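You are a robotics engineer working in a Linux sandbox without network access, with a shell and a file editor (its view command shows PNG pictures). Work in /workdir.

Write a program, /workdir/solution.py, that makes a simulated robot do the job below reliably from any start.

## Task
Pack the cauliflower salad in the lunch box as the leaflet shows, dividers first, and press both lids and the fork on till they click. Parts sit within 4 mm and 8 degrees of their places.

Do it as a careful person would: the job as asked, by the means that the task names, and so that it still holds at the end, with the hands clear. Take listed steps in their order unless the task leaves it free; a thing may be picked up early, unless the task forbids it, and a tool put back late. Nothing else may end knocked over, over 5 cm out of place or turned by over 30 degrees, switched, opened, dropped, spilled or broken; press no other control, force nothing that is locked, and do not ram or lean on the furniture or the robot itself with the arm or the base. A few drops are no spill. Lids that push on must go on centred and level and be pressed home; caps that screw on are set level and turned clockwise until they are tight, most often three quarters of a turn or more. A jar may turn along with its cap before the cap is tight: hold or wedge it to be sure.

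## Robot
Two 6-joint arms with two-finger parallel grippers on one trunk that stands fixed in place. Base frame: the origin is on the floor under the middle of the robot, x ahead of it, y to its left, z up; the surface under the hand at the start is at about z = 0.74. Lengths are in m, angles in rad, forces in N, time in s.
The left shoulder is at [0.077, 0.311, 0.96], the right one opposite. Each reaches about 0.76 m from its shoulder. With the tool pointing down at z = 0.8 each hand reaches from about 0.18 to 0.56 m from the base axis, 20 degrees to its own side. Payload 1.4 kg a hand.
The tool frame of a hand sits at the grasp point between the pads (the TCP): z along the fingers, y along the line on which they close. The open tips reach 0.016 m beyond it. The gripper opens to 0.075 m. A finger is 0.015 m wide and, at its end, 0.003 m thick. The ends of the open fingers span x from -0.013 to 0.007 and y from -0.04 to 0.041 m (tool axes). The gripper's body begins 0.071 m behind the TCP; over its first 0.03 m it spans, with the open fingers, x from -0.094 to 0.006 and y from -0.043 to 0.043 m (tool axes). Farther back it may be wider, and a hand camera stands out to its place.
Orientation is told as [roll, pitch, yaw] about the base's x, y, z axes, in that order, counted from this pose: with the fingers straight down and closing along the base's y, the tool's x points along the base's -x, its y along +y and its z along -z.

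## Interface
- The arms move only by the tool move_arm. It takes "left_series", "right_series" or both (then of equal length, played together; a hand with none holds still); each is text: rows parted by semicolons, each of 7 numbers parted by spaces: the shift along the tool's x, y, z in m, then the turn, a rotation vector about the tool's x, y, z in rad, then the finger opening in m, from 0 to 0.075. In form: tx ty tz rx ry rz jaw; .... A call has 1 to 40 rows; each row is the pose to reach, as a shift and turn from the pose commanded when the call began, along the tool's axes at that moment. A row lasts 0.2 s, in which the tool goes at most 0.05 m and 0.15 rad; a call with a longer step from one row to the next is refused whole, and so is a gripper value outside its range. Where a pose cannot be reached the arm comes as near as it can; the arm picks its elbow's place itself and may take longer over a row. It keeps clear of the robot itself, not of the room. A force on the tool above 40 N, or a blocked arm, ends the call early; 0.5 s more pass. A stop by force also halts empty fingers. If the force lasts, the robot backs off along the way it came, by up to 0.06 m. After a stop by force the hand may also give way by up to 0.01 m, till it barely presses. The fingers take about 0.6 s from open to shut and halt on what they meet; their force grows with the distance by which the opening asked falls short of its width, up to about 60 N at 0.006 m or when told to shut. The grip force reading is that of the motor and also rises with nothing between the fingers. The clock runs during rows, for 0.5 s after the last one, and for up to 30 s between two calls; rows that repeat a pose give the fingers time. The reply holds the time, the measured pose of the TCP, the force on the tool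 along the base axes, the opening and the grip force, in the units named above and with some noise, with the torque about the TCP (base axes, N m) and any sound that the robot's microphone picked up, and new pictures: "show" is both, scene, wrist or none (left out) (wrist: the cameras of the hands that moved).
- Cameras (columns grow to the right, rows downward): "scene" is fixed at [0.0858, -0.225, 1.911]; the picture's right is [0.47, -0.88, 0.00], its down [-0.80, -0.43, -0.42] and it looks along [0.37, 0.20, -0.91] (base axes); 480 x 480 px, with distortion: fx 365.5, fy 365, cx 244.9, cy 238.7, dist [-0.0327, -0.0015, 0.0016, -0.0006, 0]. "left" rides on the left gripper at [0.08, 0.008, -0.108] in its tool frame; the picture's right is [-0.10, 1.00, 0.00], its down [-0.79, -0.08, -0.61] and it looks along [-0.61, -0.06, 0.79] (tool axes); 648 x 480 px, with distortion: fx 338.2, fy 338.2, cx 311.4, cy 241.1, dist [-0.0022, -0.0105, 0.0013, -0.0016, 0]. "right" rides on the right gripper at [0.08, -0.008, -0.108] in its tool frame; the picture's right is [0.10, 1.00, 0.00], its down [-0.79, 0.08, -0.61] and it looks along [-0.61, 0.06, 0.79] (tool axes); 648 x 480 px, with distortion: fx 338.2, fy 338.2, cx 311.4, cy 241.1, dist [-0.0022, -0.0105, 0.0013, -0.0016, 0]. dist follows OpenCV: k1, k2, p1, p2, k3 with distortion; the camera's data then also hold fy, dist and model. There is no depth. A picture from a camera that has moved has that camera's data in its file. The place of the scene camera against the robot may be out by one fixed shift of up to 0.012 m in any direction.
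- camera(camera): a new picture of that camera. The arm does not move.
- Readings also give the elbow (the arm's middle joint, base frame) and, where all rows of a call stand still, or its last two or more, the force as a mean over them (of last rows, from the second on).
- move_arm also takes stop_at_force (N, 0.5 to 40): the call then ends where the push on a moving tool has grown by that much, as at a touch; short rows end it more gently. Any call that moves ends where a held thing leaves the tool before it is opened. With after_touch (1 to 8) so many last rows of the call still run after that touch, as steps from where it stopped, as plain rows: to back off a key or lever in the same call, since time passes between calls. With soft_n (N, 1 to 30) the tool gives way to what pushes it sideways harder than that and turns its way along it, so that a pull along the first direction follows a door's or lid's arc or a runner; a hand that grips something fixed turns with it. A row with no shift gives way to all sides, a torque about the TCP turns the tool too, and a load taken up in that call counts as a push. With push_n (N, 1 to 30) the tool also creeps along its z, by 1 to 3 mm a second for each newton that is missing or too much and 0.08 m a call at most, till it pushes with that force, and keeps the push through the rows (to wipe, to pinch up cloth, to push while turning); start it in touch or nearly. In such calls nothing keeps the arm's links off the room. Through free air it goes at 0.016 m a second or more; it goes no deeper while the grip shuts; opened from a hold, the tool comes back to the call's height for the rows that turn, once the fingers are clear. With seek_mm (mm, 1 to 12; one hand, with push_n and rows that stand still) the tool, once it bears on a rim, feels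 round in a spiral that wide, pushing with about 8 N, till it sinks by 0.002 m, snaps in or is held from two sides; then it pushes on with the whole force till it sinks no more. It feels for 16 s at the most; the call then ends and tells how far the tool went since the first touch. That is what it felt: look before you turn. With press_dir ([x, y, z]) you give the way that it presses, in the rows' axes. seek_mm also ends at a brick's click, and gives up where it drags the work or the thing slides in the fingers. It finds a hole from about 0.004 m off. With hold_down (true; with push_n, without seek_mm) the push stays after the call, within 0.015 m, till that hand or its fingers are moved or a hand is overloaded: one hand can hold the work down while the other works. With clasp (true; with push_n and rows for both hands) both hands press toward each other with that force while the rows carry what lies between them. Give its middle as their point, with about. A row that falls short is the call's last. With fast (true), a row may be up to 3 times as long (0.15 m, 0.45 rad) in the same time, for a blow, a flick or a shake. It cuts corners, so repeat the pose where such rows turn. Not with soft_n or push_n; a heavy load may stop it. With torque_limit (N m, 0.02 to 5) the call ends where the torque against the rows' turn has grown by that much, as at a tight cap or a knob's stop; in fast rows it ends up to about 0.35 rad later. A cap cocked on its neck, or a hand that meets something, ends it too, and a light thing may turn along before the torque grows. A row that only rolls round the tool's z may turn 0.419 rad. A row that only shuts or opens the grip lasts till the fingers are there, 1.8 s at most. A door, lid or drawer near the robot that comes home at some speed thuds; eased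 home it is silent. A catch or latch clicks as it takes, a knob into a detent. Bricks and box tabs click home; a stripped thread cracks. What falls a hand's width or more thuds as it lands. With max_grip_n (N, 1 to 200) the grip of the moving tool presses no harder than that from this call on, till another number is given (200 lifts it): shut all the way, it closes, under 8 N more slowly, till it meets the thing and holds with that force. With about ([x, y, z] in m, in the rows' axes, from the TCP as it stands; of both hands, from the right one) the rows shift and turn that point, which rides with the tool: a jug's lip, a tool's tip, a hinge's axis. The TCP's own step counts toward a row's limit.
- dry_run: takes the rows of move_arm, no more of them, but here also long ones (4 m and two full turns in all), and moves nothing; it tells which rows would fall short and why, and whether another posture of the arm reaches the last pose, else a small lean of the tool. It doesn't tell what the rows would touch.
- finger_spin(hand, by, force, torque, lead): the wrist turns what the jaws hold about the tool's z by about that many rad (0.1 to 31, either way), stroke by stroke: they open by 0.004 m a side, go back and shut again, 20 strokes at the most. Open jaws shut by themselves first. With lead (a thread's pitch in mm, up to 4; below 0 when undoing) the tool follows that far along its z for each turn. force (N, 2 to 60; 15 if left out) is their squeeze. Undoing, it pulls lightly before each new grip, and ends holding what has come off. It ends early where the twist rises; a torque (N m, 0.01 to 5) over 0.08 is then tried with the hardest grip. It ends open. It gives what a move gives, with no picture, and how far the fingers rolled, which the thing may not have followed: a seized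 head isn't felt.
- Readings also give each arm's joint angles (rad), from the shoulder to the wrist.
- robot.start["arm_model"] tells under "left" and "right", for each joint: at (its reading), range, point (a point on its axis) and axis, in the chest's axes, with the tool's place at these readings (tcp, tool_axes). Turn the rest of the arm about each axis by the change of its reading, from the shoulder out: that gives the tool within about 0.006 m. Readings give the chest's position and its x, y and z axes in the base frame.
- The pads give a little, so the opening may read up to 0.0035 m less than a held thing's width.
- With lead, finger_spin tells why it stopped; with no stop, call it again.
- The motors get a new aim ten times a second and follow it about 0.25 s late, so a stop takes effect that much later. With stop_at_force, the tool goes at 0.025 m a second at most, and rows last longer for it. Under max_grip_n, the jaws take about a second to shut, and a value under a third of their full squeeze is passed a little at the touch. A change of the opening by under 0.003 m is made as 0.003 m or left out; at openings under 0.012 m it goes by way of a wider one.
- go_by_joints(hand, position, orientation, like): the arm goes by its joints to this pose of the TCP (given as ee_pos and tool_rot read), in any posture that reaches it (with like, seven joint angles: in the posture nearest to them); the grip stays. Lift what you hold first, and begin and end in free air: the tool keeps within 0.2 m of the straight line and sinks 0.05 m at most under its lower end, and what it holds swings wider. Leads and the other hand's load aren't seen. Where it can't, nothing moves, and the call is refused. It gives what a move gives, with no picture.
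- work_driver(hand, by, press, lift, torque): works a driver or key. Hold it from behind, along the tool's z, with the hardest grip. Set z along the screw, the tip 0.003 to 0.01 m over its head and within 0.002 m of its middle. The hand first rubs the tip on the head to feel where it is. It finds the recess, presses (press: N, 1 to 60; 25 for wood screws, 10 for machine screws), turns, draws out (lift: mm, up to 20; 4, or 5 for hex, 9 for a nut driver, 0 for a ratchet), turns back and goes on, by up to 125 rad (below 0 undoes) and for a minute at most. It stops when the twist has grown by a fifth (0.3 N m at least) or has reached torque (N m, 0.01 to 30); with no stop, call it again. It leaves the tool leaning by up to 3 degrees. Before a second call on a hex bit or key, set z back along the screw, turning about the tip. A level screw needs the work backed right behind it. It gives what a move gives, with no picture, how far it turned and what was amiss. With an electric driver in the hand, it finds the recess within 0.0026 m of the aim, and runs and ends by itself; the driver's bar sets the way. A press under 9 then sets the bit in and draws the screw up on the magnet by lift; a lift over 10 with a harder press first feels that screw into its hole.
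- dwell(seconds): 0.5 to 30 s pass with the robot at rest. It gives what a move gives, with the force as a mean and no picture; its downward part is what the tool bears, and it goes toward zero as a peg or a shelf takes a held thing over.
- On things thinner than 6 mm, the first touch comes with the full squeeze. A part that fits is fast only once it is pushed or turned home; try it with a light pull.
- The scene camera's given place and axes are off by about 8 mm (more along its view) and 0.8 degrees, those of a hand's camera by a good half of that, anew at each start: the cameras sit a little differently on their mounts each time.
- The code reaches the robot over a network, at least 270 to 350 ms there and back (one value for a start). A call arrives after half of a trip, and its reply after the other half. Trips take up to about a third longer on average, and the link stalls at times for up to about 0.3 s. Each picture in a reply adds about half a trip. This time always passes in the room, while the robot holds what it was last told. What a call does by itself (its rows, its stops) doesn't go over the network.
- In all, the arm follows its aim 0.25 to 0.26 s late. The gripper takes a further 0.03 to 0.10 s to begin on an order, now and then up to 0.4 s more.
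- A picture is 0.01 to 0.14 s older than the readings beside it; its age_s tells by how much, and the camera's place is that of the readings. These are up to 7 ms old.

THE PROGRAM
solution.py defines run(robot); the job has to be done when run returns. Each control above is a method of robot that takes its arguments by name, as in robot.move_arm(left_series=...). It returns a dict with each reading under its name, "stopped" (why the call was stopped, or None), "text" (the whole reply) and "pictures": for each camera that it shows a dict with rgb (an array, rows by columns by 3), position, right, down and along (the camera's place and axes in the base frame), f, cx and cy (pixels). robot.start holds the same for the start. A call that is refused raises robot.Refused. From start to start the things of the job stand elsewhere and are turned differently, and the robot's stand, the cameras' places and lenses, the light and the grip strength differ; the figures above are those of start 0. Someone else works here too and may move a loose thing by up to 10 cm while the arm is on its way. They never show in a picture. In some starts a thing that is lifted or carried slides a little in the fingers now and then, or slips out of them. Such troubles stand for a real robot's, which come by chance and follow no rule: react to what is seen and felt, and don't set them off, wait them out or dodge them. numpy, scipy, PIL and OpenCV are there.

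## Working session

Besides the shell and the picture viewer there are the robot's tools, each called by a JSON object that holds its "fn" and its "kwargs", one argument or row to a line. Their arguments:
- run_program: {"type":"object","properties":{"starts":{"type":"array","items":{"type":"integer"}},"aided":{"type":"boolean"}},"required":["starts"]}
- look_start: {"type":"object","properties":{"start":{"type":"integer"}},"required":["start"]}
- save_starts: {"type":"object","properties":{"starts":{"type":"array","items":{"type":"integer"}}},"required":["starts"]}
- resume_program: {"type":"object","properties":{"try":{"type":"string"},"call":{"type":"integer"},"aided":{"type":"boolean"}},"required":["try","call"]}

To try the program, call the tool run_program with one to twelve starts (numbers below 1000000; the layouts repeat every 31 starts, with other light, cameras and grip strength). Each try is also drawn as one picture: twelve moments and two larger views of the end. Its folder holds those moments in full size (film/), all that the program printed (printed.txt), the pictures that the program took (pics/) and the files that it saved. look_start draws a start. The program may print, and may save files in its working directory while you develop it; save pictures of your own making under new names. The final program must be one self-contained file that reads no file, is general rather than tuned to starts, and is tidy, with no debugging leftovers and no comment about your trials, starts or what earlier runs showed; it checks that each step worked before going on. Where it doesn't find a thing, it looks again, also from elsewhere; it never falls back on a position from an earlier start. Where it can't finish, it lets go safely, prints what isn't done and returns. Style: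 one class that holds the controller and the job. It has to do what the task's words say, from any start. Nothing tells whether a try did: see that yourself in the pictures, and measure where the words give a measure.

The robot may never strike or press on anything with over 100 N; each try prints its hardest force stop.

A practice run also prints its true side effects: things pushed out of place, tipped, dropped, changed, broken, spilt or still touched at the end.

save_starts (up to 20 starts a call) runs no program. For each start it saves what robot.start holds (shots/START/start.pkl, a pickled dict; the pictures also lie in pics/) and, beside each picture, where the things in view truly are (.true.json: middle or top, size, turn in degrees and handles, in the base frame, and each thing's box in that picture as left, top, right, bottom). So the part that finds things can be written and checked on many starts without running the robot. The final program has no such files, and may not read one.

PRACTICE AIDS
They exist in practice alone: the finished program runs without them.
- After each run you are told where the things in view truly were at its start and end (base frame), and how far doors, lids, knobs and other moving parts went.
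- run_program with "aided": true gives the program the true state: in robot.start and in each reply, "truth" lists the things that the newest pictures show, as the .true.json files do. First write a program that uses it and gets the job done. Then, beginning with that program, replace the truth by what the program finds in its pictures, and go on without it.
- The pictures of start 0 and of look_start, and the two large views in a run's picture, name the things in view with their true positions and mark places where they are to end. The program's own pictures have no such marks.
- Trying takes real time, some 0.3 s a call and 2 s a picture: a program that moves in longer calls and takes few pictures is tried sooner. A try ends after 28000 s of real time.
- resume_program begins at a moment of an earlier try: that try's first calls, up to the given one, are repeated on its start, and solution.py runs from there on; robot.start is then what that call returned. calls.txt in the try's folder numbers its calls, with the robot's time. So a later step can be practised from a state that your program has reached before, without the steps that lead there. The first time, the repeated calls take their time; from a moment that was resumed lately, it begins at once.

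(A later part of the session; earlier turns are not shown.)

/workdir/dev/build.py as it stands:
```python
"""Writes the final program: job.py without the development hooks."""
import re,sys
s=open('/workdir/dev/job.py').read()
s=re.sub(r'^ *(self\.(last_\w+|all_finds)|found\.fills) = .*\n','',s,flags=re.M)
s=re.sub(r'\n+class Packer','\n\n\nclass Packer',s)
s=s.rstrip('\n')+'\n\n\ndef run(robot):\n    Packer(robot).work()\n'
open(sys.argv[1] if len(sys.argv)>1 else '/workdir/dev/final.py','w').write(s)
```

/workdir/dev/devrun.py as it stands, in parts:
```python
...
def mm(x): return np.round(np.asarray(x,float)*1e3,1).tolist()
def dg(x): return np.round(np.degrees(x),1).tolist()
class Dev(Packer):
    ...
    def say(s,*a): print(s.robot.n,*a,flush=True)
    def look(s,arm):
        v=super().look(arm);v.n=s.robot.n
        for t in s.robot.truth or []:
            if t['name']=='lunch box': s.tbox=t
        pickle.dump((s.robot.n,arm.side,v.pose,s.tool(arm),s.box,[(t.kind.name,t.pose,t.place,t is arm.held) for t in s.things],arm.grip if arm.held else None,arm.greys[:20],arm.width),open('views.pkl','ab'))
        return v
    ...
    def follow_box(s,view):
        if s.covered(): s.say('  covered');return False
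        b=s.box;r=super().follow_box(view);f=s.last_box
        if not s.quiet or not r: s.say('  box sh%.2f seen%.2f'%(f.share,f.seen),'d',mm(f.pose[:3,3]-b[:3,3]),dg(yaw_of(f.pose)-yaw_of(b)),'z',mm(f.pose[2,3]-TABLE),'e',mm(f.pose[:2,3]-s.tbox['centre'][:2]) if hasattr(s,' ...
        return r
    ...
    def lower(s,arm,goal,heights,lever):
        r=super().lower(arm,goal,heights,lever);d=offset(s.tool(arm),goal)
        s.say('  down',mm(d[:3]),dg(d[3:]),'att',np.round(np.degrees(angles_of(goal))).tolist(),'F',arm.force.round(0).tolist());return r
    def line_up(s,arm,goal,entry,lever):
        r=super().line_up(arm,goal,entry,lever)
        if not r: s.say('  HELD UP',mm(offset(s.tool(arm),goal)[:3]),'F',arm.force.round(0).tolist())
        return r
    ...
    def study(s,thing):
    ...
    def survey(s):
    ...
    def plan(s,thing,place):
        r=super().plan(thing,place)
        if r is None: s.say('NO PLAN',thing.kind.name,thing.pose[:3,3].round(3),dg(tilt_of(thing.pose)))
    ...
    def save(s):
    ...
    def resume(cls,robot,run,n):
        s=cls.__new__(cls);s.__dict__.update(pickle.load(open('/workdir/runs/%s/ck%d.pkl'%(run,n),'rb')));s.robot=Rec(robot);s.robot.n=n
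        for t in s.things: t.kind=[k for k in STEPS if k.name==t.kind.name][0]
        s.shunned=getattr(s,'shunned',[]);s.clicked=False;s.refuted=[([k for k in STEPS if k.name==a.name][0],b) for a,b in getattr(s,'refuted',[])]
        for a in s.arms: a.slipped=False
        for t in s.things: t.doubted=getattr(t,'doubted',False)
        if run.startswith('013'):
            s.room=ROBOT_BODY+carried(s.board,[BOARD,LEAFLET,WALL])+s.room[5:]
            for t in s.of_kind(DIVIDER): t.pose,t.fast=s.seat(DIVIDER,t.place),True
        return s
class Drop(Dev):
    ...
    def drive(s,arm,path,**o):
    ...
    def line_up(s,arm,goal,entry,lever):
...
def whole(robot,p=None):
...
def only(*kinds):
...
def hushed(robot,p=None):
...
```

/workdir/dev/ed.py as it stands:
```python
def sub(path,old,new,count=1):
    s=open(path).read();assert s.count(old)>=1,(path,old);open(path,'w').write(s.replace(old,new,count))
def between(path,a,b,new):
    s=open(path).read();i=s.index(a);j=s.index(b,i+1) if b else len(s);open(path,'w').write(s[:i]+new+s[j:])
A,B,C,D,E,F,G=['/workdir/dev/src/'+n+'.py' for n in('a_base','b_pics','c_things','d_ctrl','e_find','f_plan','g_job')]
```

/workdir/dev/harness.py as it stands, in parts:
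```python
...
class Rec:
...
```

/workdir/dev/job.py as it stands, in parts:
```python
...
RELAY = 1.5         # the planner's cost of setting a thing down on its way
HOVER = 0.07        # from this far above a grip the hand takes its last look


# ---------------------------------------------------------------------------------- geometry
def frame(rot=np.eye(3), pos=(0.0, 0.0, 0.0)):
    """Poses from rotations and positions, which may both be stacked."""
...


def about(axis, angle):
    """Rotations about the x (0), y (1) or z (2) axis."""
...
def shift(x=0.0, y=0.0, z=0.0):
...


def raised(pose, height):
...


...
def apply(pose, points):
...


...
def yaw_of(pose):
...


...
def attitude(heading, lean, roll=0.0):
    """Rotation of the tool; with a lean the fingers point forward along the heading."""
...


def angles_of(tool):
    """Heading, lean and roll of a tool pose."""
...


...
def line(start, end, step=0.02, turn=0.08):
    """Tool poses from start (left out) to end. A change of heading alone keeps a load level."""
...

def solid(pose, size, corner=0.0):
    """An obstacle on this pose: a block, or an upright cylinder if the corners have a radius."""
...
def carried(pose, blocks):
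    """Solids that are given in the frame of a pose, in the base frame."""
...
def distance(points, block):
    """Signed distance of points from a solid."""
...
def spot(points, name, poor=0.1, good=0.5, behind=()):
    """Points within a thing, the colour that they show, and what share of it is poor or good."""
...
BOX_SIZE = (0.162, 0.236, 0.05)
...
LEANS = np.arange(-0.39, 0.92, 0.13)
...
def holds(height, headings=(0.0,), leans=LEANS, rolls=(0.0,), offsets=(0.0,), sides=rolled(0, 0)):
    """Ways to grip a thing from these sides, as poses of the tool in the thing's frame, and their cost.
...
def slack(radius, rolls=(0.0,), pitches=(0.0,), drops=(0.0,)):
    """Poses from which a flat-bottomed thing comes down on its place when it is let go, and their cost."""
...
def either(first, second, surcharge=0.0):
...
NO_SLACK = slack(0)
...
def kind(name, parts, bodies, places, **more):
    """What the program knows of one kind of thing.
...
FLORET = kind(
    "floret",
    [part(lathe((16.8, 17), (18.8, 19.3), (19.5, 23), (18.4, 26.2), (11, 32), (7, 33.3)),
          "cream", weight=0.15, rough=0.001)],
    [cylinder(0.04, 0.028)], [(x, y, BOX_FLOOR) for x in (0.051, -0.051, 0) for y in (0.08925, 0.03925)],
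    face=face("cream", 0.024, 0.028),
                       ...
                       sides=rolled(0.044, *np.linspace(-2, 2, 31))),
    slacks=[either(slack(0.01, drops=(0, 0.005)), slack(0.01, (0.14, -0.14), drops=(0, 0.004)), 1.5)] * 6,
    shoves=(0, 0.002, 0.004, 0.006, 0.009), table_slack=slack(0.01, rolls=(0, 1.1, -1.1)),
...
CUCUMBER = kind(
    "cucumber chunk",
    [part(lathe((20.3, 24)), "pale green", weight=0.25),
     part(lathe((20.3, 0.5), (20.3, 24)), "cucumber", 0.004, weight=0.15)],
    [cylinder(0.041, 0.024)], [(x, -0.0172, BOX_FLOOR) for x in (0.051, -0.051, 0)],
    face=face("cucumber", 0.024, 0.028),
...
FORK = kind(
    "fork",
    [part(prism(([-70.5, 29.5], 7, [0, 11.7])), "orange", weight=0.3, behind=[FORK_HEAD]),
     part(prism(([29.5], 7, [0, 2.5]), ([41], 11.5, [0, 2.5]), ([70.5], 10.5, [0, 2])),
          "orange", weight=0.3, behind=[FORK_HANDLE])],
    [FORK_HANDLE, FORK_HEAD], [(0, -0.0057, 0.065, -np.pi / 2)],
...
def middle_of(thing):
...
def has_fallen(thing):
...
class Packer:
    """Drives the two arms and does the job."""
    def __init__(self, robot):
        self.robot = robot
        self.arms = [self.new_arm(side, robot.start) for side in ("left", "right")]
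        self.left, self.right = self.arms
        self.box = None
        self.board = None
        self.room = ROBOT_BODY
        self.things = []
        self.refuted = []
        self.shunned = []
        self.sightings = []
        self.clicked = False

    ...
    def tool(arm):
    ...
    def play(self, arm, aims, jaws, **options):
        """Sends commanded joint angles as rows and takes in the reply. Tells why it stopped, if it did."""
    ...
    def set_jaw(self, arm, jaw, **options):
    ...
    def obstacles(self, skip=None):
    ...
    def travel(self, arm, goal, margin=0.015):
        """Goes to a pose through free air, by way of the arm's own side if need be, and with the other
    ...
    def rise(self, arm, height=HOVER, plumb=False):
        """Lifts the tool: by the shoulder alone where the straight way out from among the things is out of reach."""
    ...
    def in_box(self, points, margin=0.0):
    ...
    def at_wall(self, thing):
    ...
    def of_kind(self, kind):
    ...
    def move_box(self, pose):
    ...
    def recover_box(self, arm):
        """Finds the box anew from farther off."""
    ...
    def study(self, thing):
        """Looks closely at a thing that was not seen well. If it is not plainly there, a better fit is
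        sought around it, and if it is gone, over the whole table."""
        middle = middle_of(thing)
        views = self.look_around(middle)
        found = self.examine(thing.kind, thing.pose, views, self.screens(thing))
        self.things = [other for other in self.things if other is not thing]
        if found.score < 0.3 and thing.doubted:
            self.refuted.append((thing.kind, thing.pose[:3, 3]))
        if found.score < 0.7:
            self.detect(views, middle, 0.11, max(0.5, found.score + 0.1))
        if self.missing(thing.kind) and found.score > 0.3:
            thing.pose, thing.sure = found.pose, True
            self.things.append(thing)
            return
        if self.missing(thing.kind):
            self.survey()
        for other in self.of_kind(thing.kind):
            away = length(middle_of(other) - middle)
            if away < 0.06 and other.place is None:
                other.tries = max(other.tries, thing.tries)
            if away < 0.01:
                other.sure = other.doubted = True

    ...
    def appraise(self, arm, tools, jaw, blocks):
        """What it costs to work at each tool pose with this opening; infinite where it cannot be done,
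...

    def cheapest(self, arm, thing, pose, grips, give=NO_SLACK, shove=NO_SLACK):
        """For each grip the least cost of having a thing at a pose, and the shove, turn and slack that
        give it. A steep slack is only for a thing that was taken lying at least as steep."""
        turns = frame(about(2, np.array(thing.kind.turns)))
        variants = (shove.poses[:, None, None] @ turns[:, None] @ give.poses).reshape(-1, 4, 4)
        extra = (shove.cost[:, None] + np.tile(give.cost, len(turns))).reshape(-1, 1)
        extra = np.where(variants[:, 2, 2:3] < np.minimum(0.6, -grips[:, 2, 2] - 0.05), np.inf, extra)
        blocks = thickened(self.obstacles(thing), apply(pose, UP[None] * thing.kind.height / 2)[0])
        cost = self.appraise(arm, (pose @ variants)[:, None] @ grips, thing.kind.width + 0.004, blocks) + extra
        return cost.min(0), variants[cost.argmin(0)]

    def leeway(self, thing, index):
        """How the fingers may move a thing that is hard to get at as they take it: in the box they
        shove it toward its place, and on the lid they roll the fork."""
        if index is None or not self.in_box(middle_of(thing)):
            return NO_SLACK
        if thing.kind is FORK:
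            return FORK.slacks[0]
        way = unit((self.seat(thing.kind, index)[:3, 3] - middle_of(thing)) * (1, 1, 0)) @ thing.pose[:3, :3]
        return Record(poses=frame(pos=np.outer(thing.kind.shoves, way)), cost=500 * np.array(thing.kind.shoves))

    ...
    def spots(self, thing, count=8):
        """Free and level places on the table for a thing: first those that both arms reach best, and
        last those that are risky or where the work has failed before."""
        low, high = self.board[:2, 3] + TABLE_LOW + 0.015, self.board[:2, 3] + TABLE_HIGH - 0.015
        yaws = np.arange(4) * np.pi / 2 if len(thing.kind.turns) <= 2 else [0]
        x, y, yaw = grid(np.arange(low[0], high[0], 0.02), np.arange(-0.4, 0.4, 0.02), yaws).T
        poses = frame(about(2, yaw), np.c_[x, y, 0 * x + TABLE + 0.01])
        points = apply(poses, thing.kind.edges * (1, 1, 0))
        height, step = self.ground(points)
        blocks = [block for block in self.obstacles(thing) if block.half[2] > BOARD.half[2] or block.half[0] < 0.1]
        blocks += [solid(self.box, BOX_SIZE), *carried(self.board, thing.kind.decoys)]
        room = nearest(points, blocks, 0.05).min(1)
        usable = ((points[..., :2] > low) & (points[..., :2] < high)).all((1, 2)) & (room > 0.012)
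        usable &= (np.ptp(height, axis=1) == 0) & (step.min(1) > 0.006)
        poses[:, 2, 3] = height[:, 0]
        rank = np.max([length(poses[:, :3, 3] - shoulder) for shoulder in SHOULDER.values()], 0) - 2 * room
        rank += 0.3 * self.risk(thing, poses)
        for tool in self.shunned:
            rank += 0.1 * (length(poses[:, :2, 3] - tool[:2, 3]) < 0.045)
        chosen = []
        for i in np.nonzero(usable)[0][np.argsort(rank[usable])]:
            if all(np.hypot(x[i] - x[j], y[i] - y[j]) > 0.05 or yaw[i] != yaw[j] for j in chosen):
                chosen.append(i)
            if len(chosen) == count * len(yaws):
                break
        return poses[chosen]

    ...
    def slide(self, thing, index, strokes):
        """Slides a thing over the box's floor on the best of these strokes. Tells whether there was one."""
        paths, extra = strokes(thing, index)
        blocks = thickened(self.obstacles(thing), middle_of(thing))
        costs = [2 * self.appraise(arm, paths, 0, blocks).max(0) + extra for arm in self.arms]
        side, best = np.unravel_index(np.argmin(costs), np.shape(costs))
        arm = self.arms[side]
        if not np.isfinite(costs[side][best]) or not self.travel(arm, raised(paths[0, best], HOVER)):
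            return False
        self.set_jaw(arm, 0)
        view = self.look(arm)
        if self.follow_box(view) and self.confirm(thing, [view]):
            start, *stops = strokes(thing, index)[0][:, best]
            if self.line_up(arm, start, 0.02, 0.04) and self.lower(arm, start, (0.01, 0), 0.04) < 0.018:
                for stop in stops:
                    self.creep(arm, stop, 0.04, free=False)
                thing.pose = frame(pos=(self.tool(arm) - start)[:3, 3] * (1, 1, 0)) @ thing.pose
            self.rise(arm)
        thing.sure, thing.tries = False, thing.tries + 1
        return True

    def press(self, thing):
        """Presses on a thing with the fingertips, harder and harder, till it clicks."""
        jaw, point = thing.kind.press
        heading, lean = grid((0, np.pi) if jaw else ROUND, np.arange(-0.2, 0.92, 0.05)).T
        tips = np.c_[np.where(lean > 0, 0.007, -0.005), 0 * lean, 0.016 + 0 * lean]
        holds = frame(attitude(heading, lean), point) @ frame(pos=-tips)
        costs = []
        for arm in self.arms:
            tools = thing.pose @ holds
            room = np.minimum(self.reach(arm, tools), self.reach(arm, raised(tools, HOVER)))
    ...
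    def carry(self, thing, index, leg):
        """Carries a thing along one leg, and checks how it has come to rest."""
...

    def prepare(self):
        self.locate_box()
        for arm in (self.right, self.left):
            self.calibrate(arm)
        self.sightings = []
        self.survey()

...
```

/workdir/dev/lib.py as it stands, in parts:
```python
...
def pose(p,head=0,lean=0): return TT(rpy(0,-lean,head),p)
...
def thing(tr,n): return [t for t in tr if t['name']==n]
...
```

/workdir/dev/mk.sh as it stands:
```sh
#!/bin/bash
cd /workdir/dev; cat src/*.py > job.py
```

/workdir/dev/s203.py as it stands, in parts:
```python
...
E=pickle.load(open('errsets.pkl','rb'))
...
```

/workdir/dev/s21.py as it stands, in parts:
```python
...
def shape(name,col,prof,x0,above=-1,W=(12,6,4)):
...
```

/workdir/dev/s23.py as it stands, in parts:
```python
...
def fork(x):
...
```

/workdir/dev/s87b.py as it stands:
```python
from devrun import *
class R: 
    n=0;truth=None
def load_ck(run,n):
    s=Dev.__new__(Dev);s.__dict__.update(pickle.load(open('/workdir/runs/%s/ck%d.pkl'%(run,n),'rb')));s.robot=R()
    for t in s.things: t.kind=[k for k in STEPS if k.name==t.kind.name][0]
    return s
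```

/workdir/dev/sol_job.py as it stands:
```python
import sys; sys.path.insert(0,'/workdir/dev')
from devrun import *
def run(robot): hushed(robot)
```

```bash
cd /workdir/dev; cat > e_.py <<'E'
from ed import *
sub(D,'''        self.shunned = []
''','''        self.shunned = []
        self.reserved = []
''')
sub(F,'''        blocks += [solid(self.box, BOX_SIZE), *carried(self.board, thing.kind.decoys)]''','''        blocks += [solid(self.box, BOX_SIZE), *self.reserved, *carried(self.board, thing.kind.decoys)]''')
sub(F,'''        """How the fingers may move a thing that is hard to get at as they take it: in the box they
        shove it toward its place, and on the lid they roll the fork."""
        if index is None or not self.in_box(middle_of(thing)):
            return NO_SLACK
        if thing.kind is FORK:
            return FORK.slacks[0]
''','''        """How the fingers may move a thing that is hard to get at as they take it: they roll the fork,
        and in the box they shove food toward its place."""
        boxed = self.in_box(middle_of(thing))
        if thing.kind is FORK:
            return either(NO_SLACK, FORK.slacks[0], 0.0 if boxed else 1.0)
        if index is None or not boxed:
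            return NO_SLACK
''')
sub(F,'''    def press(self, thing):
''','''    def pull_box(self, way):
        """Draws the empty box so far toward the robot by the inside of its near wall. Tells how far it came."""
        jaw, hooks, came = 0.05, frame(attitude(0, LEANS[6:]), (-0.05, 0, 0.04)), 0.0
        arm, best = self.best_of([self.appraise(arm, self.box @ hooks, jaw, self.obstacles()) for arm in self.arms])
        if not arm or not self.travel(arm, raised(self.box @ hooks[best], HOVER)):
            return came
        self.set_jaw(arm, jaw)
        if not self.follow_box(self.look(arm)):
            self.recover_box(arm)
            return came
        before, start = self.box, self.box @ hooks[best]
        if self.line_up(arm, start, 0.02, 0.04) and self.lower(arm, start, (0,), 0.04) < 0.005:
            self.move_box(before @ shift(x=-way))
            self.drive(arm, line(start, self.box @ shift(x=-0.014) @ hooks[best], step=0.005))
        self.rise(arm)
        self.recover_box(arm)
        return max(before[0, 3] - self.box[0, 3], came)

    def press(self, thing):
''')
sub(F,'''    def cheapest(self, arm,''','''    def best_of(self, costs):
        """The arm and the choice that cost least, from a row of costs for each arm; no arm if nothing can be done."""
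        side, best = np.unravel_index(np.argmin(costs), np.shape(costs))
        return self.arms[side] if np.isfinite(costs[side][best]) else None, best

    def cheapest(self, arm,''')
sub(F,'''        costs = [2 * self.appraise(arm, paths, 0, blocks).max(0) + extra for arm in self.arms]
        side, best = np.unravel_index(np.argmin(costs), np.shape(costs))
        arm = self.arms[side]
        if not np.isfinite(costs[side][best]) or not self.travel(arm, raised(paths[0, best], HOVER)):
''','''        arm, best = self.best_of([2 * self.appraise(arm, paths, 0, blocks).max(0) + extra for arm in self.arms])
        if not arm or not self.travel(arm, raised(paths[0, best], HOVER)):
''')
sub(F,'''        side, best = np.unravel_index(np.argmin(costs), np.shape(costs))
        arm = self.arms[side]
        if not np.isfinite(costs[side][best]) or not self.travel(arm, raised(thing.pose @ holds[best], HOVER)):
''','''        arm, best = self.best_of(costs)
        if not arm or not self.travel(arm, raised(thing.pose @ holds[best], HOVER)):
''')
s=open(F).read();s=s.replace('''        jaw, hooks, came = 0.05, frame(attitude(0, LEANS[6:]), (-0.05, 0, 0.04)), 0.0''','''        jaw, hooks = 0.05, frame(attitude(0, LEANS[6:]), (-0.05, 0, 0.04))''').replace('return came','return 0.0').replace('self.box[0, 3], came)','self.box[0, 3], 0.0)');open(F,'w').write(s)
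sub(G,'''    def prepare(self):
''','''    def bring_box_near(self):
        """Draws the box nearer if it stands at the end of the arms' reach, but not so far that it is out
        of its place. What lies in the way is set aside first."""
        allowed = 0.04
        for _ in range(8):
            way = min(self.box[0, 3] - FARTHEST_BOX, allowed)
            if way < 0.01:
                break
            self.reserved = [solid(self.box @ shift(x=-way), BOX_SIZE)]
            hindering = [thing for thing in self.things
                         if distance(apply(thing.pose, thing.kind.edges), *self.reserved).min() < 0.007]
            if not hindering:
                allowed -= self.pull_box(way)
            elif leg := hindering[0].sure and self.plan(hindering[0], None):
                self.carry(hindering[0], None, leg)
            else:
                self.study(hindering[0])
        self.reserved = []

    def prepare(self):
''')
sub(G,'''        self.survey()

    def review''','''        self.survey()
        self.bring_box_near()

    def review''')
sub(A,'''HOVER = 0.07        # from this far above a grip the hand takes its last look
''','''HOVER = 0.07        # from this far above a grip the hand takes its last look
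FARTHEST_BOX = 0.555    # beyond this x the fingers cannot stand steeply enough in the box
''')
sub(C,'''slack(0.01, (0.14, -0.14), drops=(0, 0.004)), 1.5)] * 6,''','''slack(0.01, (0.14, -0.14), drops=(0, 0.004)), 5.0)] * 6,''')
E
python e_.py; ./mk.sh; sed -i "s/s.shunned=getattr(s,'shunned',\[\]);/s.shunned=getattr(s,'shunned',[]);s.reserved=[];/" devrun.py; sed -i "s/s.robot=R()$/s.robot=R();s.reserved=[]/" s87b.py; cat >> devrun.py <<'E'
def _pull(s,way):
    s.say('PULL',mm(way));r=Packer.pull_box(s,way);s.say('  pulled',mm(r),s.box[:2,3].round(4),dg(yaw_of(s.box)),getattr(s,'tbox',{}).get('centre'));return r
Dev.pull_box=_pull
E
cat > s212.py <<'E'
from s203 import *
s=load_ck('066_start123',985);s.say=lambda *a:0;t=s.of_kind(FORK)[0];p=t.pose
for dx in (-.01,-.005,0,.003):
    t.pose=shift(dx,0,-.003)@p;leg=Packer.plan(s,t,0)
    print(mm(distance(apply(t.pose,FORK.edges),solid(s.box,BOX_SIZE)).min()),leg and (leg.arm.side,leg.cost,dg(angles_of(t.pose@leg.turn@leg.hold)),leg.spot is None))
s=load_ck('065_start30',73);s.say=lambda *a:0;t=s.of_kind(FORK)[0];s.reserved=[solid(s.box@shift(-.04),BOX_SIZE)]
leg=Packer.plan(s,t,None);print(leg.arm.side,leg.cost,leg.spot[:3,3],dg(yaw_of(leg.spot)))
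hooks=frame(attitude(0, LEANS[6:]), (-0.05, 0, 0.04))
for e in E[:6]:
    s.left.errors,s.right.errors=e;print([s.appraise(a,s.box@hooks,.05,s.obstacles()) for a in s.arms])
E
time OMP_NUM_THREADS=1 python s212.py
```

```text
14.4 ('right', np.float64(2.4502920795487166), [114.2, -22.3, -0.0], True)
9.4 ('right', np.float64(4.064024373644725), [110.9, -22.1, -8.7], True)
4.4 ('right', np.float64(4.565056576983049), [109.3, -21.8, -13.0], True)
1.4 ('right', np.float64(5.9705160185080794), [109.3, -21.8, -13.0], True)
right 1.8288149698820355 [ 0.429 -0.06   0.74 ] 90.0
[array([  inf,   inf, 1.45 , 3.017, 5.643]), array([  inf, 0.255, 1.45 , 3.017, 5.643])]
[array([  inf,   inf, 2.159, 3.017, 5.643]), array([  inf, 0.255, 1.45 , 3.017, 5.643])]
[array([  inf,   inf, 1.45 , 3.017, 5.643]), array([  inf, 0.255, 1.45 , 3.017, 5.643])]
[array([  inf,   inf, 1.45 , 3.017, 5.643]), array([  inf, 0.255, 1.45 , 3.017, 5.643])]
[array([  inf,   inf, 1.45 , 3.017, 5.643]), array([  inf, 0.255, 1.45 , 3.017, 5.643])]
[array([  inf,   inf, 1.45 , 3.017, 5.643]), array([  inf, 0.255, 1.45 , 3.017, 5.643])]
real	0m10.986s
user	0m9.825s
sys	0m0.659s
```

```bash
cd /workdir/dev; cat > ../solution.py <<'E'
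import sys; sys.path.insert(0,'/workdir/dev')
from devrun import *
def run(robot): whole(robot,only(FORK).resume(robot,'066_start123',985))
E
```

```text
(no output)
```

{"fn": "resume_program", "kwargs": {
  "try": "066_start123",
  "call": 985,
  "aided": true
}}

```text
start 123: the program ran to its end; ended at 2542 s after 64 calls; force stops 0; side effects: none; picture: runs/067_start123/film.png
truly, at the start (base frame, m): lunch box middle [0.603, -0.028, 0.765], turned -90.0 degrees; divider middle [0.463, -0.277, 0.767], turned -91.0 degrees; divider middle [0.507, -0.278, 0.767], turned -91.0 degrees; raw floret middle [0.455, 0.08, 0.757], turned -133.0 degrees; raw floret middle [0.46, 0.446, 0.757], turned 170.0 degrees; raw floret middle [0.724, 0.479, 0.757], turned 180.0 degrees; raw floret middle [0.634, 0.37, 0.765], turned -82.0 degrees; raw floret middle [0.523, 0.485, 0.757], turned 104.0 degrees; raw floret middle [0.566, 0.385, 0.765], turned -135.0 degrees; cucumber chunk middle [0.572, 0.231, 0.76], turned -90.0 degrees; cucumber chunk middle [0.583, 0.139, 0.752], turned -115.0 degrees; cucumber chunk middle [0.566, 0.303, 0.76], turned -159.0 degrees; sweet corn cup middle [0.473, 0.174, 0.759], turned -131.0 degrees; dressing pot middle [0.483, 0.275, 0.758], turned -79.0 degrees; dressing pot lid middle [0.454, 0.363, 0.746], turned -88.0 degrees; lunch box lid middle [0.673, -0.378, 0.754], turned -86.0 degrees
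truly, at the end (base frame, m): lunch box middle [0.59, -0.057, 0.765], turned -90.0 degrees; divider middle [0.591, -0.103, 0.766], turned 0.0 degrees; divider middle [0.59, -0.046, 0.766], turned -180.0 degrees; raw floret middle [0.639, 0.032, 0.761], turned -149.0 degrees; raw floret middle [0.538, -0.02, 0.761], turned 49.0 degrees; raw floret middle [0.59, -0.02, 0.761], turned 105.0 degrees; raw floret middle [0.642, -0.018, 0.761], turned -127.0 degrees; raw floret middle [0.591, 0.03, 0.761], turned 0.0 degrees; raw floret middle [0.538, 0.033, 0.761], turned -148.0 degrees; cucumber chunk middle [0.54, -0.074, 0.756], turned 44.0 degrees; cucumber chunk middle [0.641, -0.073, 0.756], turned -83.0 degrees; cucumber chunk middle [0.591, -0.072, 0.756], turned 49.0 degrees; sweet corn cup middle [0.551, -0.138, 0.763], turned 5.0 degrees; dressing pot middle [0.63, -0.137, 0.762], turned -169.0 degrees; dressing pot lid middle [0.63, -0.137, 0.778], turned 139.0 degrees; lunch box lid middle [0.59, -0.057, 0.797], turned -90.0 degrees
985 PICK fork [ 0.463 -0.104] right cost4.3 direct
987   confirm fork 1 sc0.84 seen0.79 d [2.1, 0.2, -0.6] 
998   down [0.6, 0.6, -0.4] [-0.7, -1.1, -0.1] att [109.0, -22.0, -13.0] F [1.0, 0.0, 2.0]
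1003   grip sc0.25 seen0.17 w 13.0 d [0.7, -0.1, 1.1] [-0.0, -0.1, -0.0] 
1023   down [0.5, 1.5, -1.0] [0.3, -0.5, -0.0] att [-85.0, -23.0, 13.0] F [1.0, 1.0, 3.0]
1023   let go est[-0.8, 1.5, 1.1] t12 F [1.0, 1.0, 3.0]
1025 INSPECT 1
1031   confirm fork 3 sc0.74 seen0.81 d [0.9, 0.2, 0.9] est[0.8, 0.3, 0.9] t0
1031 PRESS fork
1034   confirm fork 1 sc0.68 seen0.77 d [0.6, -0.2, -0.3] est[1.4, 0.1, 0.6] t0
1040   down [-1.1, -0.5, 2.0] [-1.1, -0.1, -0.5] att [16.0, 37.0, 0.0] F [2.0, 1.0, 7.0]
   ! 1046 move_arm ['heard: snap']
1048   pressed 19 True
1048 DONE fork
The lunch box is packed and shut, with the fork on it.
1049 END 88 5
```

```bash
cd /workdir/dev; cp sol_job.py ../solution.py
```

```text
(no output)
```

{"fn": "run_program", "kwargs": {
  "starts": [30,61,92,47],
  "aided": true
}}

```text
start 30: the program ran to its end; ended at 2498 s after 1054 calls; force stops 0; side effects: none; picture: runs/068_start30/film.png
truly, at the start (base frame, m): lunch box middle [0.603, -0.028, 0.765], turned -90.0 degrees; divider middle [0.463, -0.278, 0.767], turned -91.0 degrees; divider middle [0.507, -0.278, 0.767], turned -91.0 degrees; raw floret middle [0.455, 0.08, 0.757], turned -133.0 degrees; raw floret middle [0.46, 0.446, 0.757], turned 170.0 degrees; raw floret middle [0.724, 0.479, 0.757], turned 180.0 degrees; raw floret middle [0.634, 0.369, 0.765], turned -82.0 degrees; raw floret middle [0.524, 0.484, 0.757], turned 104.0 degrees; raw floret middle [0.566, 0.385, 0.765], turned -135.0 degrees; cucumber chunk middle [0.572, 0.231, 0.76], turned -90.0 degrees; cucumber chunk middle [0.583, 0.139, 0.752], turned -115.0 degrees; cucumber chunk middle [0.566, 0.303, 0.76], turned -159.0 degrees; sweet corn cup middle [0.473, 0.174, 0.759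], turned -131.0 degrees; dressing pot middle [0.483, 0.275, 0.758], turned -79.0 degrees; dressing pot lid middle [0.455, 0.363, 0.746], turned -88.0 degrees; lunch box lid middle [0.673, -0.378, 0.754], turned -86.0 degrees
truly, at the end (base frame, m): lunch box middle [0.569, -0.026, 0.765], turned -91.0 degrees; divider middle [0.569, -0.071, 0.766], turned -1.0 degrees; divider middle [0.57, -0.014, 0.766], turned 179.0 degrees; raw floret middle [0.622, 0.063, 0.761], turned 141.0 degrees; raw floret middle [0.52, 0.014, 0.761], turned 49.0 degrees; raw floret middle [0.57, 0.011, 0.761], turned 73.0 degrees; raw floret middle [0.621, 0.012, 0.761], turned -143.0 degrees; raw floret middle [0.568, 0.063, 0.761], turned -44.0 degrees; raw floret middle [0.518, 0.066, 0.761], turned -47.0 degrees; cucumber chunk middle [0.519, -0.042, 0.756], turned 63.0 degrees; cucumber chunk middle [0.619, -0.044, 0.756], turned -102.0 degrees; cucumber chunk middle [0.569, -0.043, 0.756], turned 20.0 degrees; sweet corn cup middle [0.529, -0.106, 0.763], turned 94.0 degrees; dressing pot middle [0.606, -0.108, 0.762], turned 39.0 degrees; dressing pot lid middle [0.606, -0.108, 0.778], turned 165.0 degrees; lunch box lid middle [0.569, -0.026, 0.797], turned -91.0 degrees
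{'PUT FAILED': 1, 'SURVEY': 1, 'STUDY': 3}
1053 DONE fork
The lunch box is packed and shut, with the fork on it.
1054 END 1505 138

start 61: the program ran to its end; ended at 3097 s after 1294 calls; force stops 0; side effects: none; picture: runs/068_start61/film.png
truly, at the start (base frame, m): lunch box middle [0.603, -0.028, 0.765], turned -90.0 degrees; divider middle [0.463, -0.277, 0.767], turned -91.0 degrees; divider middle [0.507, -0.278, 0.767], turned -91.0 degrees; raw floret middle [0.455, 0.08, 0.757], turned -133.0 degrees; raw floret middle [0.46, 0.446, 0.757], turned 170.0 degrees; raw floret middle [0.724, 0.479, 0.757], turned 180.0 degrees; raw floret middle [0.634, 0.37, 0.765], turned -82.0 degrees; raw floret middle [0.523, 0.485, 0.757], turned 104.0 degrees; raw floret middle [0.566, 0.385, 0.765], turned -135.0 degrees; cucumber chunk middle [0.572, 0.231, 0.76], turned -90.0 degrees; cucumber chunk middle [0.583, 0.139, 0.752], turned -115.0 degrees; cucumber chunk middle [0.566, 0.303, 0.76], turned -159.0 degrees; sweet corn cup middle [0.473, 0.174, 0.759], turned -131.0 degrees; dressing pot middle [0.483, 0.275, 0.758], turned -79.0 degrees; dressing pot lid middle [0.454, 0.363, 0.746], turned -88.0 degrees; lunch box lid middle [0.673, -0.378, 0.754], turned -86.0 degrees
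truly, at the end (base frame, m): lunch box middle [0.567, -0.025, 0.765], turned -91.0 degrees; divider middle [0.566, -0.071, 0.766], turned -1.0 degrees; divider middle [0.568, -0.014, 0.766], turned -1.0 degrees; raw floret middle [0.619, 0.061, 0.761], turned -59.0 degrees; raw floret middle [0.519, 0.014, 0.761], turned 47.0 degrees; raw floret middle [0.567, 0.013, 0.761], turned -168.0 degrees; raw floret middle [0.62, 0.012, 0.761], turned -122.0 degrees; raw floret middle [0.567, 0.063, 0.761], turned -47.0 degrees; raw floret middle [0.515, 0.066, 0.761], turned -171.0 degrees; cucumber chunk middle [0.516, -0.04, 0.756], turned 137.0 degrees; cucumber chunk middle [0.617, -0.042, 0.756], turned -39.0 degrees; cucumber chunk middle [0.568, -0.041, 0.756], turned 64.0 degrees; sweet corn cup middle [0.527, -0.106, 0.763], turned -73.0 degrees; dressing pot middle [0.606, -0.106, 0.762], turned -65.0 degrees; dressing pot lid middle [0.606, -0.106, 0.778], turned -1.0 degrees; lunch box lid middle [0.567, -0.025, 0.797], turned -91.0 degrees
{'PUT FAILED': 2, 'PICK FAILED': 1, 'SURVEY': 1, 'STUDY': 4}
1293 DONE fork
The lunch box is packed and shut, with the fork on it.
1294 END 1883 179

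start 92: the program ran to its end; ended at 2484 s after 1049 calls; force stops 0; side effects: none; picture: runs/068_start92/film.png
truly, at the start (base frame, m): lunch box middle [0.603, -0.028, 0.765], turned -90.0 degrees; divider middle [0.463, -0.278, 0.767], turned -91.0 degrees; divider middle [0.507, -0.278, 0.767], turned -91.0 degrees; raw floret middle [0.455, 0.08, 0.757], turned -133.0 degrees; raw floret middle [0.46, 0.446, 0.757], turned 170.0 degrees; raw floret middle [0.724, 0.479, 0.757], turned 180.0 degrees; raw floret middle [0.634, 0.369, 0.765], turned -82.0 degrees; raw floret middle [0.524, 0.484, 0.757], turned 104.0 degrees; raw floret middle [0.566, 0.385, 0.765], turned -135.0 degrees; cucumber chunk middle [0.572, 0.231, 0.76], turned -90.0 degrees; cucumber chunk middle [0.583, 0.139, 0.752], turned -115.0 degrees; cucumber chunk middle [0.566, 0.303, 0.76], turned -159.0 degrees; sweet corn cup middle [0.473, 0.174, 0.759], turned -131.0 degrees; dressing pot middle [0.483, 0.275, 0.758], turned -79.0 degrees; dressing pot lid middle [0.455, 0.363, 0.746], turned -88.0 degrees; lunch box lid middle [0.673, -0.378, 0.754], turned -86.0 degrees
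truly, at the end (base frame, m): lunch box middle [0.566, -0.028, 0.765], turned -91.0 degrees; divider middle [0.566, -0.074, 0.766], turned -1.0 degrees; divider middle [0.566, -0.017, 0.766], turned 179.0 degrees; raw floret middle [0.616, 0.061, 0.761], turned 167.0 degrees; raw floret middle [0.517, 0.012, 0.761], turned 169.0 degrees; raw floret middle [0.567, 0.012, 0.761], turned -136.0 degrees; raw floret middle [0.617, 0.01, 0.761], turned -128.0 degrees; raw floret middle [0.568, 0.061, 0.761], turned -46.0 degrees; raw floret middle [0.516, 0.063, 0.761], turned -48.0 degrees; cucumber chunk middle [0.515, -0.043, 0.756], turned -75.0 degrees; cucumber chunk middle [0.616, -0.045, 0.756], turned 5.0 degrees; cucumber chunk middle [0.567, -0.044, 0.756], turned 153.0 degrees; sweet corn cup middle [0.526, -0.108, 0.763], turned -72.0 degrees; dressing pot middle [0.604, -0.109, 0.762], turned 159.0 degrees; dressing pot lid middle [0.604, -0.109, 0.778], turned -121.0 degrees; lunch box lid middle [0.566, -0.028, 0.797], turned -91.0 degrees
{'SURVEY': 1, 'STUDY': 3}
1048 DONE fork
The lunch box is packed and shut, with the fork on it.
1049 END 1507 144

start 47: the program ran to its end; ended at 2598 s after 1079 calls; force stops 0; side effects: none; picture: runs/068_start47/film.png
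truly, at the start (base frame, m): lunch box middle [0.583, -0.034, 0.765], turned -87.0 degrees; divider middle [0.477, -0.309, 0.767], turned -78.0 degrees; divider middle [0.52, -0.3, 0.767], turned -78.0 degrees; raw floret middle [0.494, 0.479, 0.757], turned -144.0 degrees; raw floret middle [0.708, 0.232, 0.765], turned -12.0 degrees; raw floret middle [0.724, 0.383, 0.765], turned 4.0 degrees; raw floret middle [0.437, 0.086, 0.757], turned 60.0 degrees; raw floret middle [0.648, 0.307, 0.765], turned 98.0 degrees; raw floret middle [0.552, 0.294, 0.765], turned 163.0 degrees; cucumber chunk middle [0.57, 0.134, 0.752], turned -22.0 degrees; cucumber chunk middle [0.515, 0.409, 0.756], turned 178.0 degrees; cucumber chunk middle [0.653, 0.129, 0.752], turned -10.0 degrees; sweet corn cup middle [0.486, 0.182, 0.759], turned -87.0 degrees; dressing pot middle [0.446, 0.262, 0.758], turned 18.0 degrees; dressing pot lid middle [0.44, 0.386, 0.746], turned 124.0 degrees; lunch box lid middle [0.673, -0.415, 0.754], turned -89.0 degrees
truly, at the end (base frame, m): lunch box middle [0.568, -0.027, 0.765], turned -88.0 degrees; divider middle [0.571, -0.074, 0.766], turned 2.0 degrees; divider middle [0.567, -0.016, 0.766], turned 2.0 degrees; raw floret middle [0.566, 0.012, 0.761], turned -10.0 degrees; raw floret middle [0.617, 0.013, 0.761], turned -38.0 degrees; raw floret middle [0.563, 0.062, 0.761], turned 37.0 degrees; raw floret middle [0.614, 0.064, 0.761], turned 105.0 degrees; raw floret middle [0.514, 0.01, 0.761], turned 63.0 degrees; raw floret middle [0.513, 0.061, 0.761], turned -109.0 degrees; cucumber chunk middle [0.617, -0.042, 0.756], turned -4.0 degrees; cucumber chunk middle [0.568, -0.044, 0.756], turned -54.0 degrees; cucumber chunk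 middle [0.517, -0.048, 0.756], turned -63.0 degrees; sweet corn cup middle [0.532, -0.11, 0.763], turned 170.0 degrees; dressing pot middle [0.611, -0.107, 0.762], turned 4.0 degrees; dressing pot lid middle [0.611, -0.107, 0.778], turned 21.0 degrees; lunch box lid middle [0.568, -0.027, 0.797], turned -88.0 degrees
{'PUT FAILED': 1, 'NO PLAN': 1, 'SLIDE': 2, 'SURVEY': 1, 'out of reach': 1, 'left the tool': 1, 'STUDY': 5}
1078 DONE fork
The lunch box is packed and shut, with the fork on it.
1079 END 1587 148
```

```bash
cd /workdir/dev; python build.py; awk 'length>120' final.py; cp final.py ../solution.py; cp final.py final_v3a.py; for s in 30 61 92 47; do echo == $s; grep "PULL\|pulled\|left the\|out of reach" ../runs/068_start$s/dev.txt | cut -c1-150;  grep -B7 -A1 "FAILED" ../runs/068_start$s/dev.txt | sed 's/seen[0-9.]* d \[[^]]*\]//' | cut -c1-135; done
```

```text
== 30
98 PULL 40.0
111   pulled 33.1 [ 0.5691 -0.0278] -0.9 [0.57, -0.028, 0.765]
755 PICK dressing pot [0.447 0.061] right cost2.7 direct
759   confirm dressing 1 sc0.92  e[-1.4, 0.7, 0.8] t0/0
770   down [-0.3, -0.1, 1.5] [-0.4, 0.0, 0.2] att [90.0, 30.0, -0.0] F [-3.0, -3.0, 2.0]
774   grip sc0.33 seen0.59 w 44.3 d [0.9, 0.0, 0.4] [0.0, -0.0, -0.0] e[-1.2, -0.6, -1.1] t0/1
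789   down [5.0, 1.6, 6.0] [0.8, -1.2, 0.4] att [-1.0, 29.0, 0.0] F [2.0, 1.0, 3.0]
795   grip sc0.88 seen0.59 w 44.3 d [0.1, 0.1, -1.3] [0.0, -0.4, -0.0] e[-2.4, -0.1, -0.7] t0/1
797   down [8.1, 3.1, 6.4] [1.0, -2.3, 0.2] att [-1.0, 29.0, 0.0] F [5.0, 3.0, 6.0]
802   PUT FAILED
804   grip sc0.36 seen0.58 w 44.3 d [-0.0, -0.0, -0.3] [0.0, -0.1, -0.0] e[-1.3, -1.5, -0.8] t0/3
== 61
98 PULL 40.0
110   pulled 33.9 [ 0.5675 -0.0278] -0.7 [0.569, -0.027, 0.765]
462   let go est[-0.5, 0.3, 0.6] t0 F [-7.0, 3.0, 1.0]
465   confirm floret 1 sc0.95  est[-0.2, -0.3, 0.0] t0 TRUE[-1.5, -1.3, 0.3] t0
465 PICK floret [0.724 0.479] left cost8.4 [0.43 0.08]
467   confirm floret 1 sc0.75  e[-1.6, 1.1, -0.7] t0/0
477   down [0.3, 0.5, 0.4] [1.5, 0.3, 1.5] att [-15.0, 48.0, 19.0] F [-14.0, -3.0, 3.0]
481   grip sc0.09 seen0.73 w 34.7 d [0.0, -0.0, 0.0] [-0.0, 0.0, 0.0] e[-1.9, -4.2, 6.1] t0/4
489   down [2.3, 0.6, 6.4] [0.5, -1.5, -0.0] att [0.0, 48.0, 19.0] F [-2.0, 1.0, 6.0]
490   PUT FAILED
492   grip sc0.15 seen0.73 w 34.7 d [0.1, -0.0, 0.1] [-0.0, -0.0, 0.0] e[-2.1, -2.8, 5.1] t0/10
498   down [0.5, -0.0, 6.5] [0.6, -0.4, 0.1] att [0.0, 48.0, 19.0] F [-1.0, 0.0, 6.0]
499   PUT FAILED
501   grip sc0.10 seen0.74 w 34.7 d [0.1, -0.0, 0.1] [-0.0, -0.0, 0.0] e[-1.9, -2.3, 5.4] t0/11
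508   down [1.9, 4.1, 2.7] [1.0, -1.0, -0.2] att [0.0, 48.0, 19.0] F [0.0, -2.0, 4.0]
510 STUDY floret [0.448 0.12 ]
516   studied [0.78, 0.24, 0.29, 0.33, 0.25, 0.42, 0.44, 0.41, 0.3] e[0.7, -0.4, 0.3] t0/0
516 PICK floret [0.449 0.12 ] right cost2.3 direct
519   confirm floret 1 sc0.00  e[-1.3, 55.6, 0.3] t0/0
519   PICK FAILED w 28.1
519 STUDY floret [0.449 0.12 ]
== 92
93 PULL 40.0
105   pulled 36.8 [ 0.5651 -0.0276] -0.4 [0.566, -0.027, 0.765]
== 47
75 PULL 28.2
90   pulled 20.5 [ 0.5624 -0.0318] 2.8 [0.562, -0.034, 0.765]
   ! 447 move_arm ['stopped in row 18 (left hand): the held thing left the tool; the commanded pose is now the measured one']
   ! 718 move_arm ["right hand out of reach, approached as far as the arm can: row 1 (row 1: the arm can't take that pose from this posture; short by 
428   down [-0.0, -0.2, -1.6] [0.1, -0.4, 0.1] att [-86.0, 15.0, 11.0] F [1.0, -1.0, 2.0]
428   let go est[0.1, -0.2, -0.1] t0 F [1.0, -1.0, 2.0]
431   confirm floret 1 sc0.99  est[-1.4, 0.3, -0.0] t0 TRUE[0.2, -0.1, 0.3] t0
431 PICK floret [0.494 0.481] left cost1.4 direct
434   confirm floret 1 sc0.75  e[-0.2, 3.3, 1.0] t0/0
444   down [0.3, -0.2, 1.2] [0.6, -0.2, -0.1] att [75.0, 30.0, 11.0] F [1.0, -0.0, 3.0]
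   ! 447 move_arm ['stopped in row 18 (left hand): the held thing left the tool; the commanded pose is now the measured one']
449   PUT FAILED
449 STUDY floret [0.515 0.352]
```

```bash
cd /workdir/dev; cat > e_.py <<'E'
from ed import *
sub(F,'shift(x=-0.014) @ hooks','shift(x=-0.018) @ hooks')
E
python e_.py; ./mk.sh; cat > sol_walldrop.py <<'E'
import sys; sys.path.insert(0,'/workdir/dev')
from devrun import *
class Far(only(FLORET,CUCUMBER)):
    """Practice only: lets the food from the wall fall a few times, and ends once it stands in the open."""
    left_drops=3;rng=np.random.default_rng(1);taking=False
    def next_move(s,kind):
        s.save();todo=[t for t in s.of_kind(kind) if t.place is None and (s.at_wall(t) or has_fallen(t))]
        if not todo: raise StopIteration
        return todo[0],0
    def pack(s,kind):
        for t in s.things: t.sure|=not s.at_wall(t)
        try: super().pack(kind)
        except StopIteration: pass
    def pick(s,thing,leg):
        s.taking=s.at_wall(thing) and s.left_drops>0;r=super().pick(thing,leg);s.taking=False;return r
    def rise(s,arm,*a,**k):
        if s.taking and arm.held:
            s.left_drops-=1;s.say('*** DROP w',mm(arm.width));t=s.tool(arm);r=(.3,-.3,.3)[s.left_drops]
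            s.drive(arm,line(t,frame(about(0,r)@t[:3,:3],t[:3,3]+(-.004,0,.035)),step=.008))
            Packer.play(s,arm,[arm.aim]*3,arm.width+.012);Packer.play(s,arm,[arm.aim]*6,0.0)
        super().rise(arm,*a,**k)
def run(robot): hushed(robot,Far(Rec(robot)))
E
cp sol_walldrop.py ../solution.py
```

```text
(no output)
```

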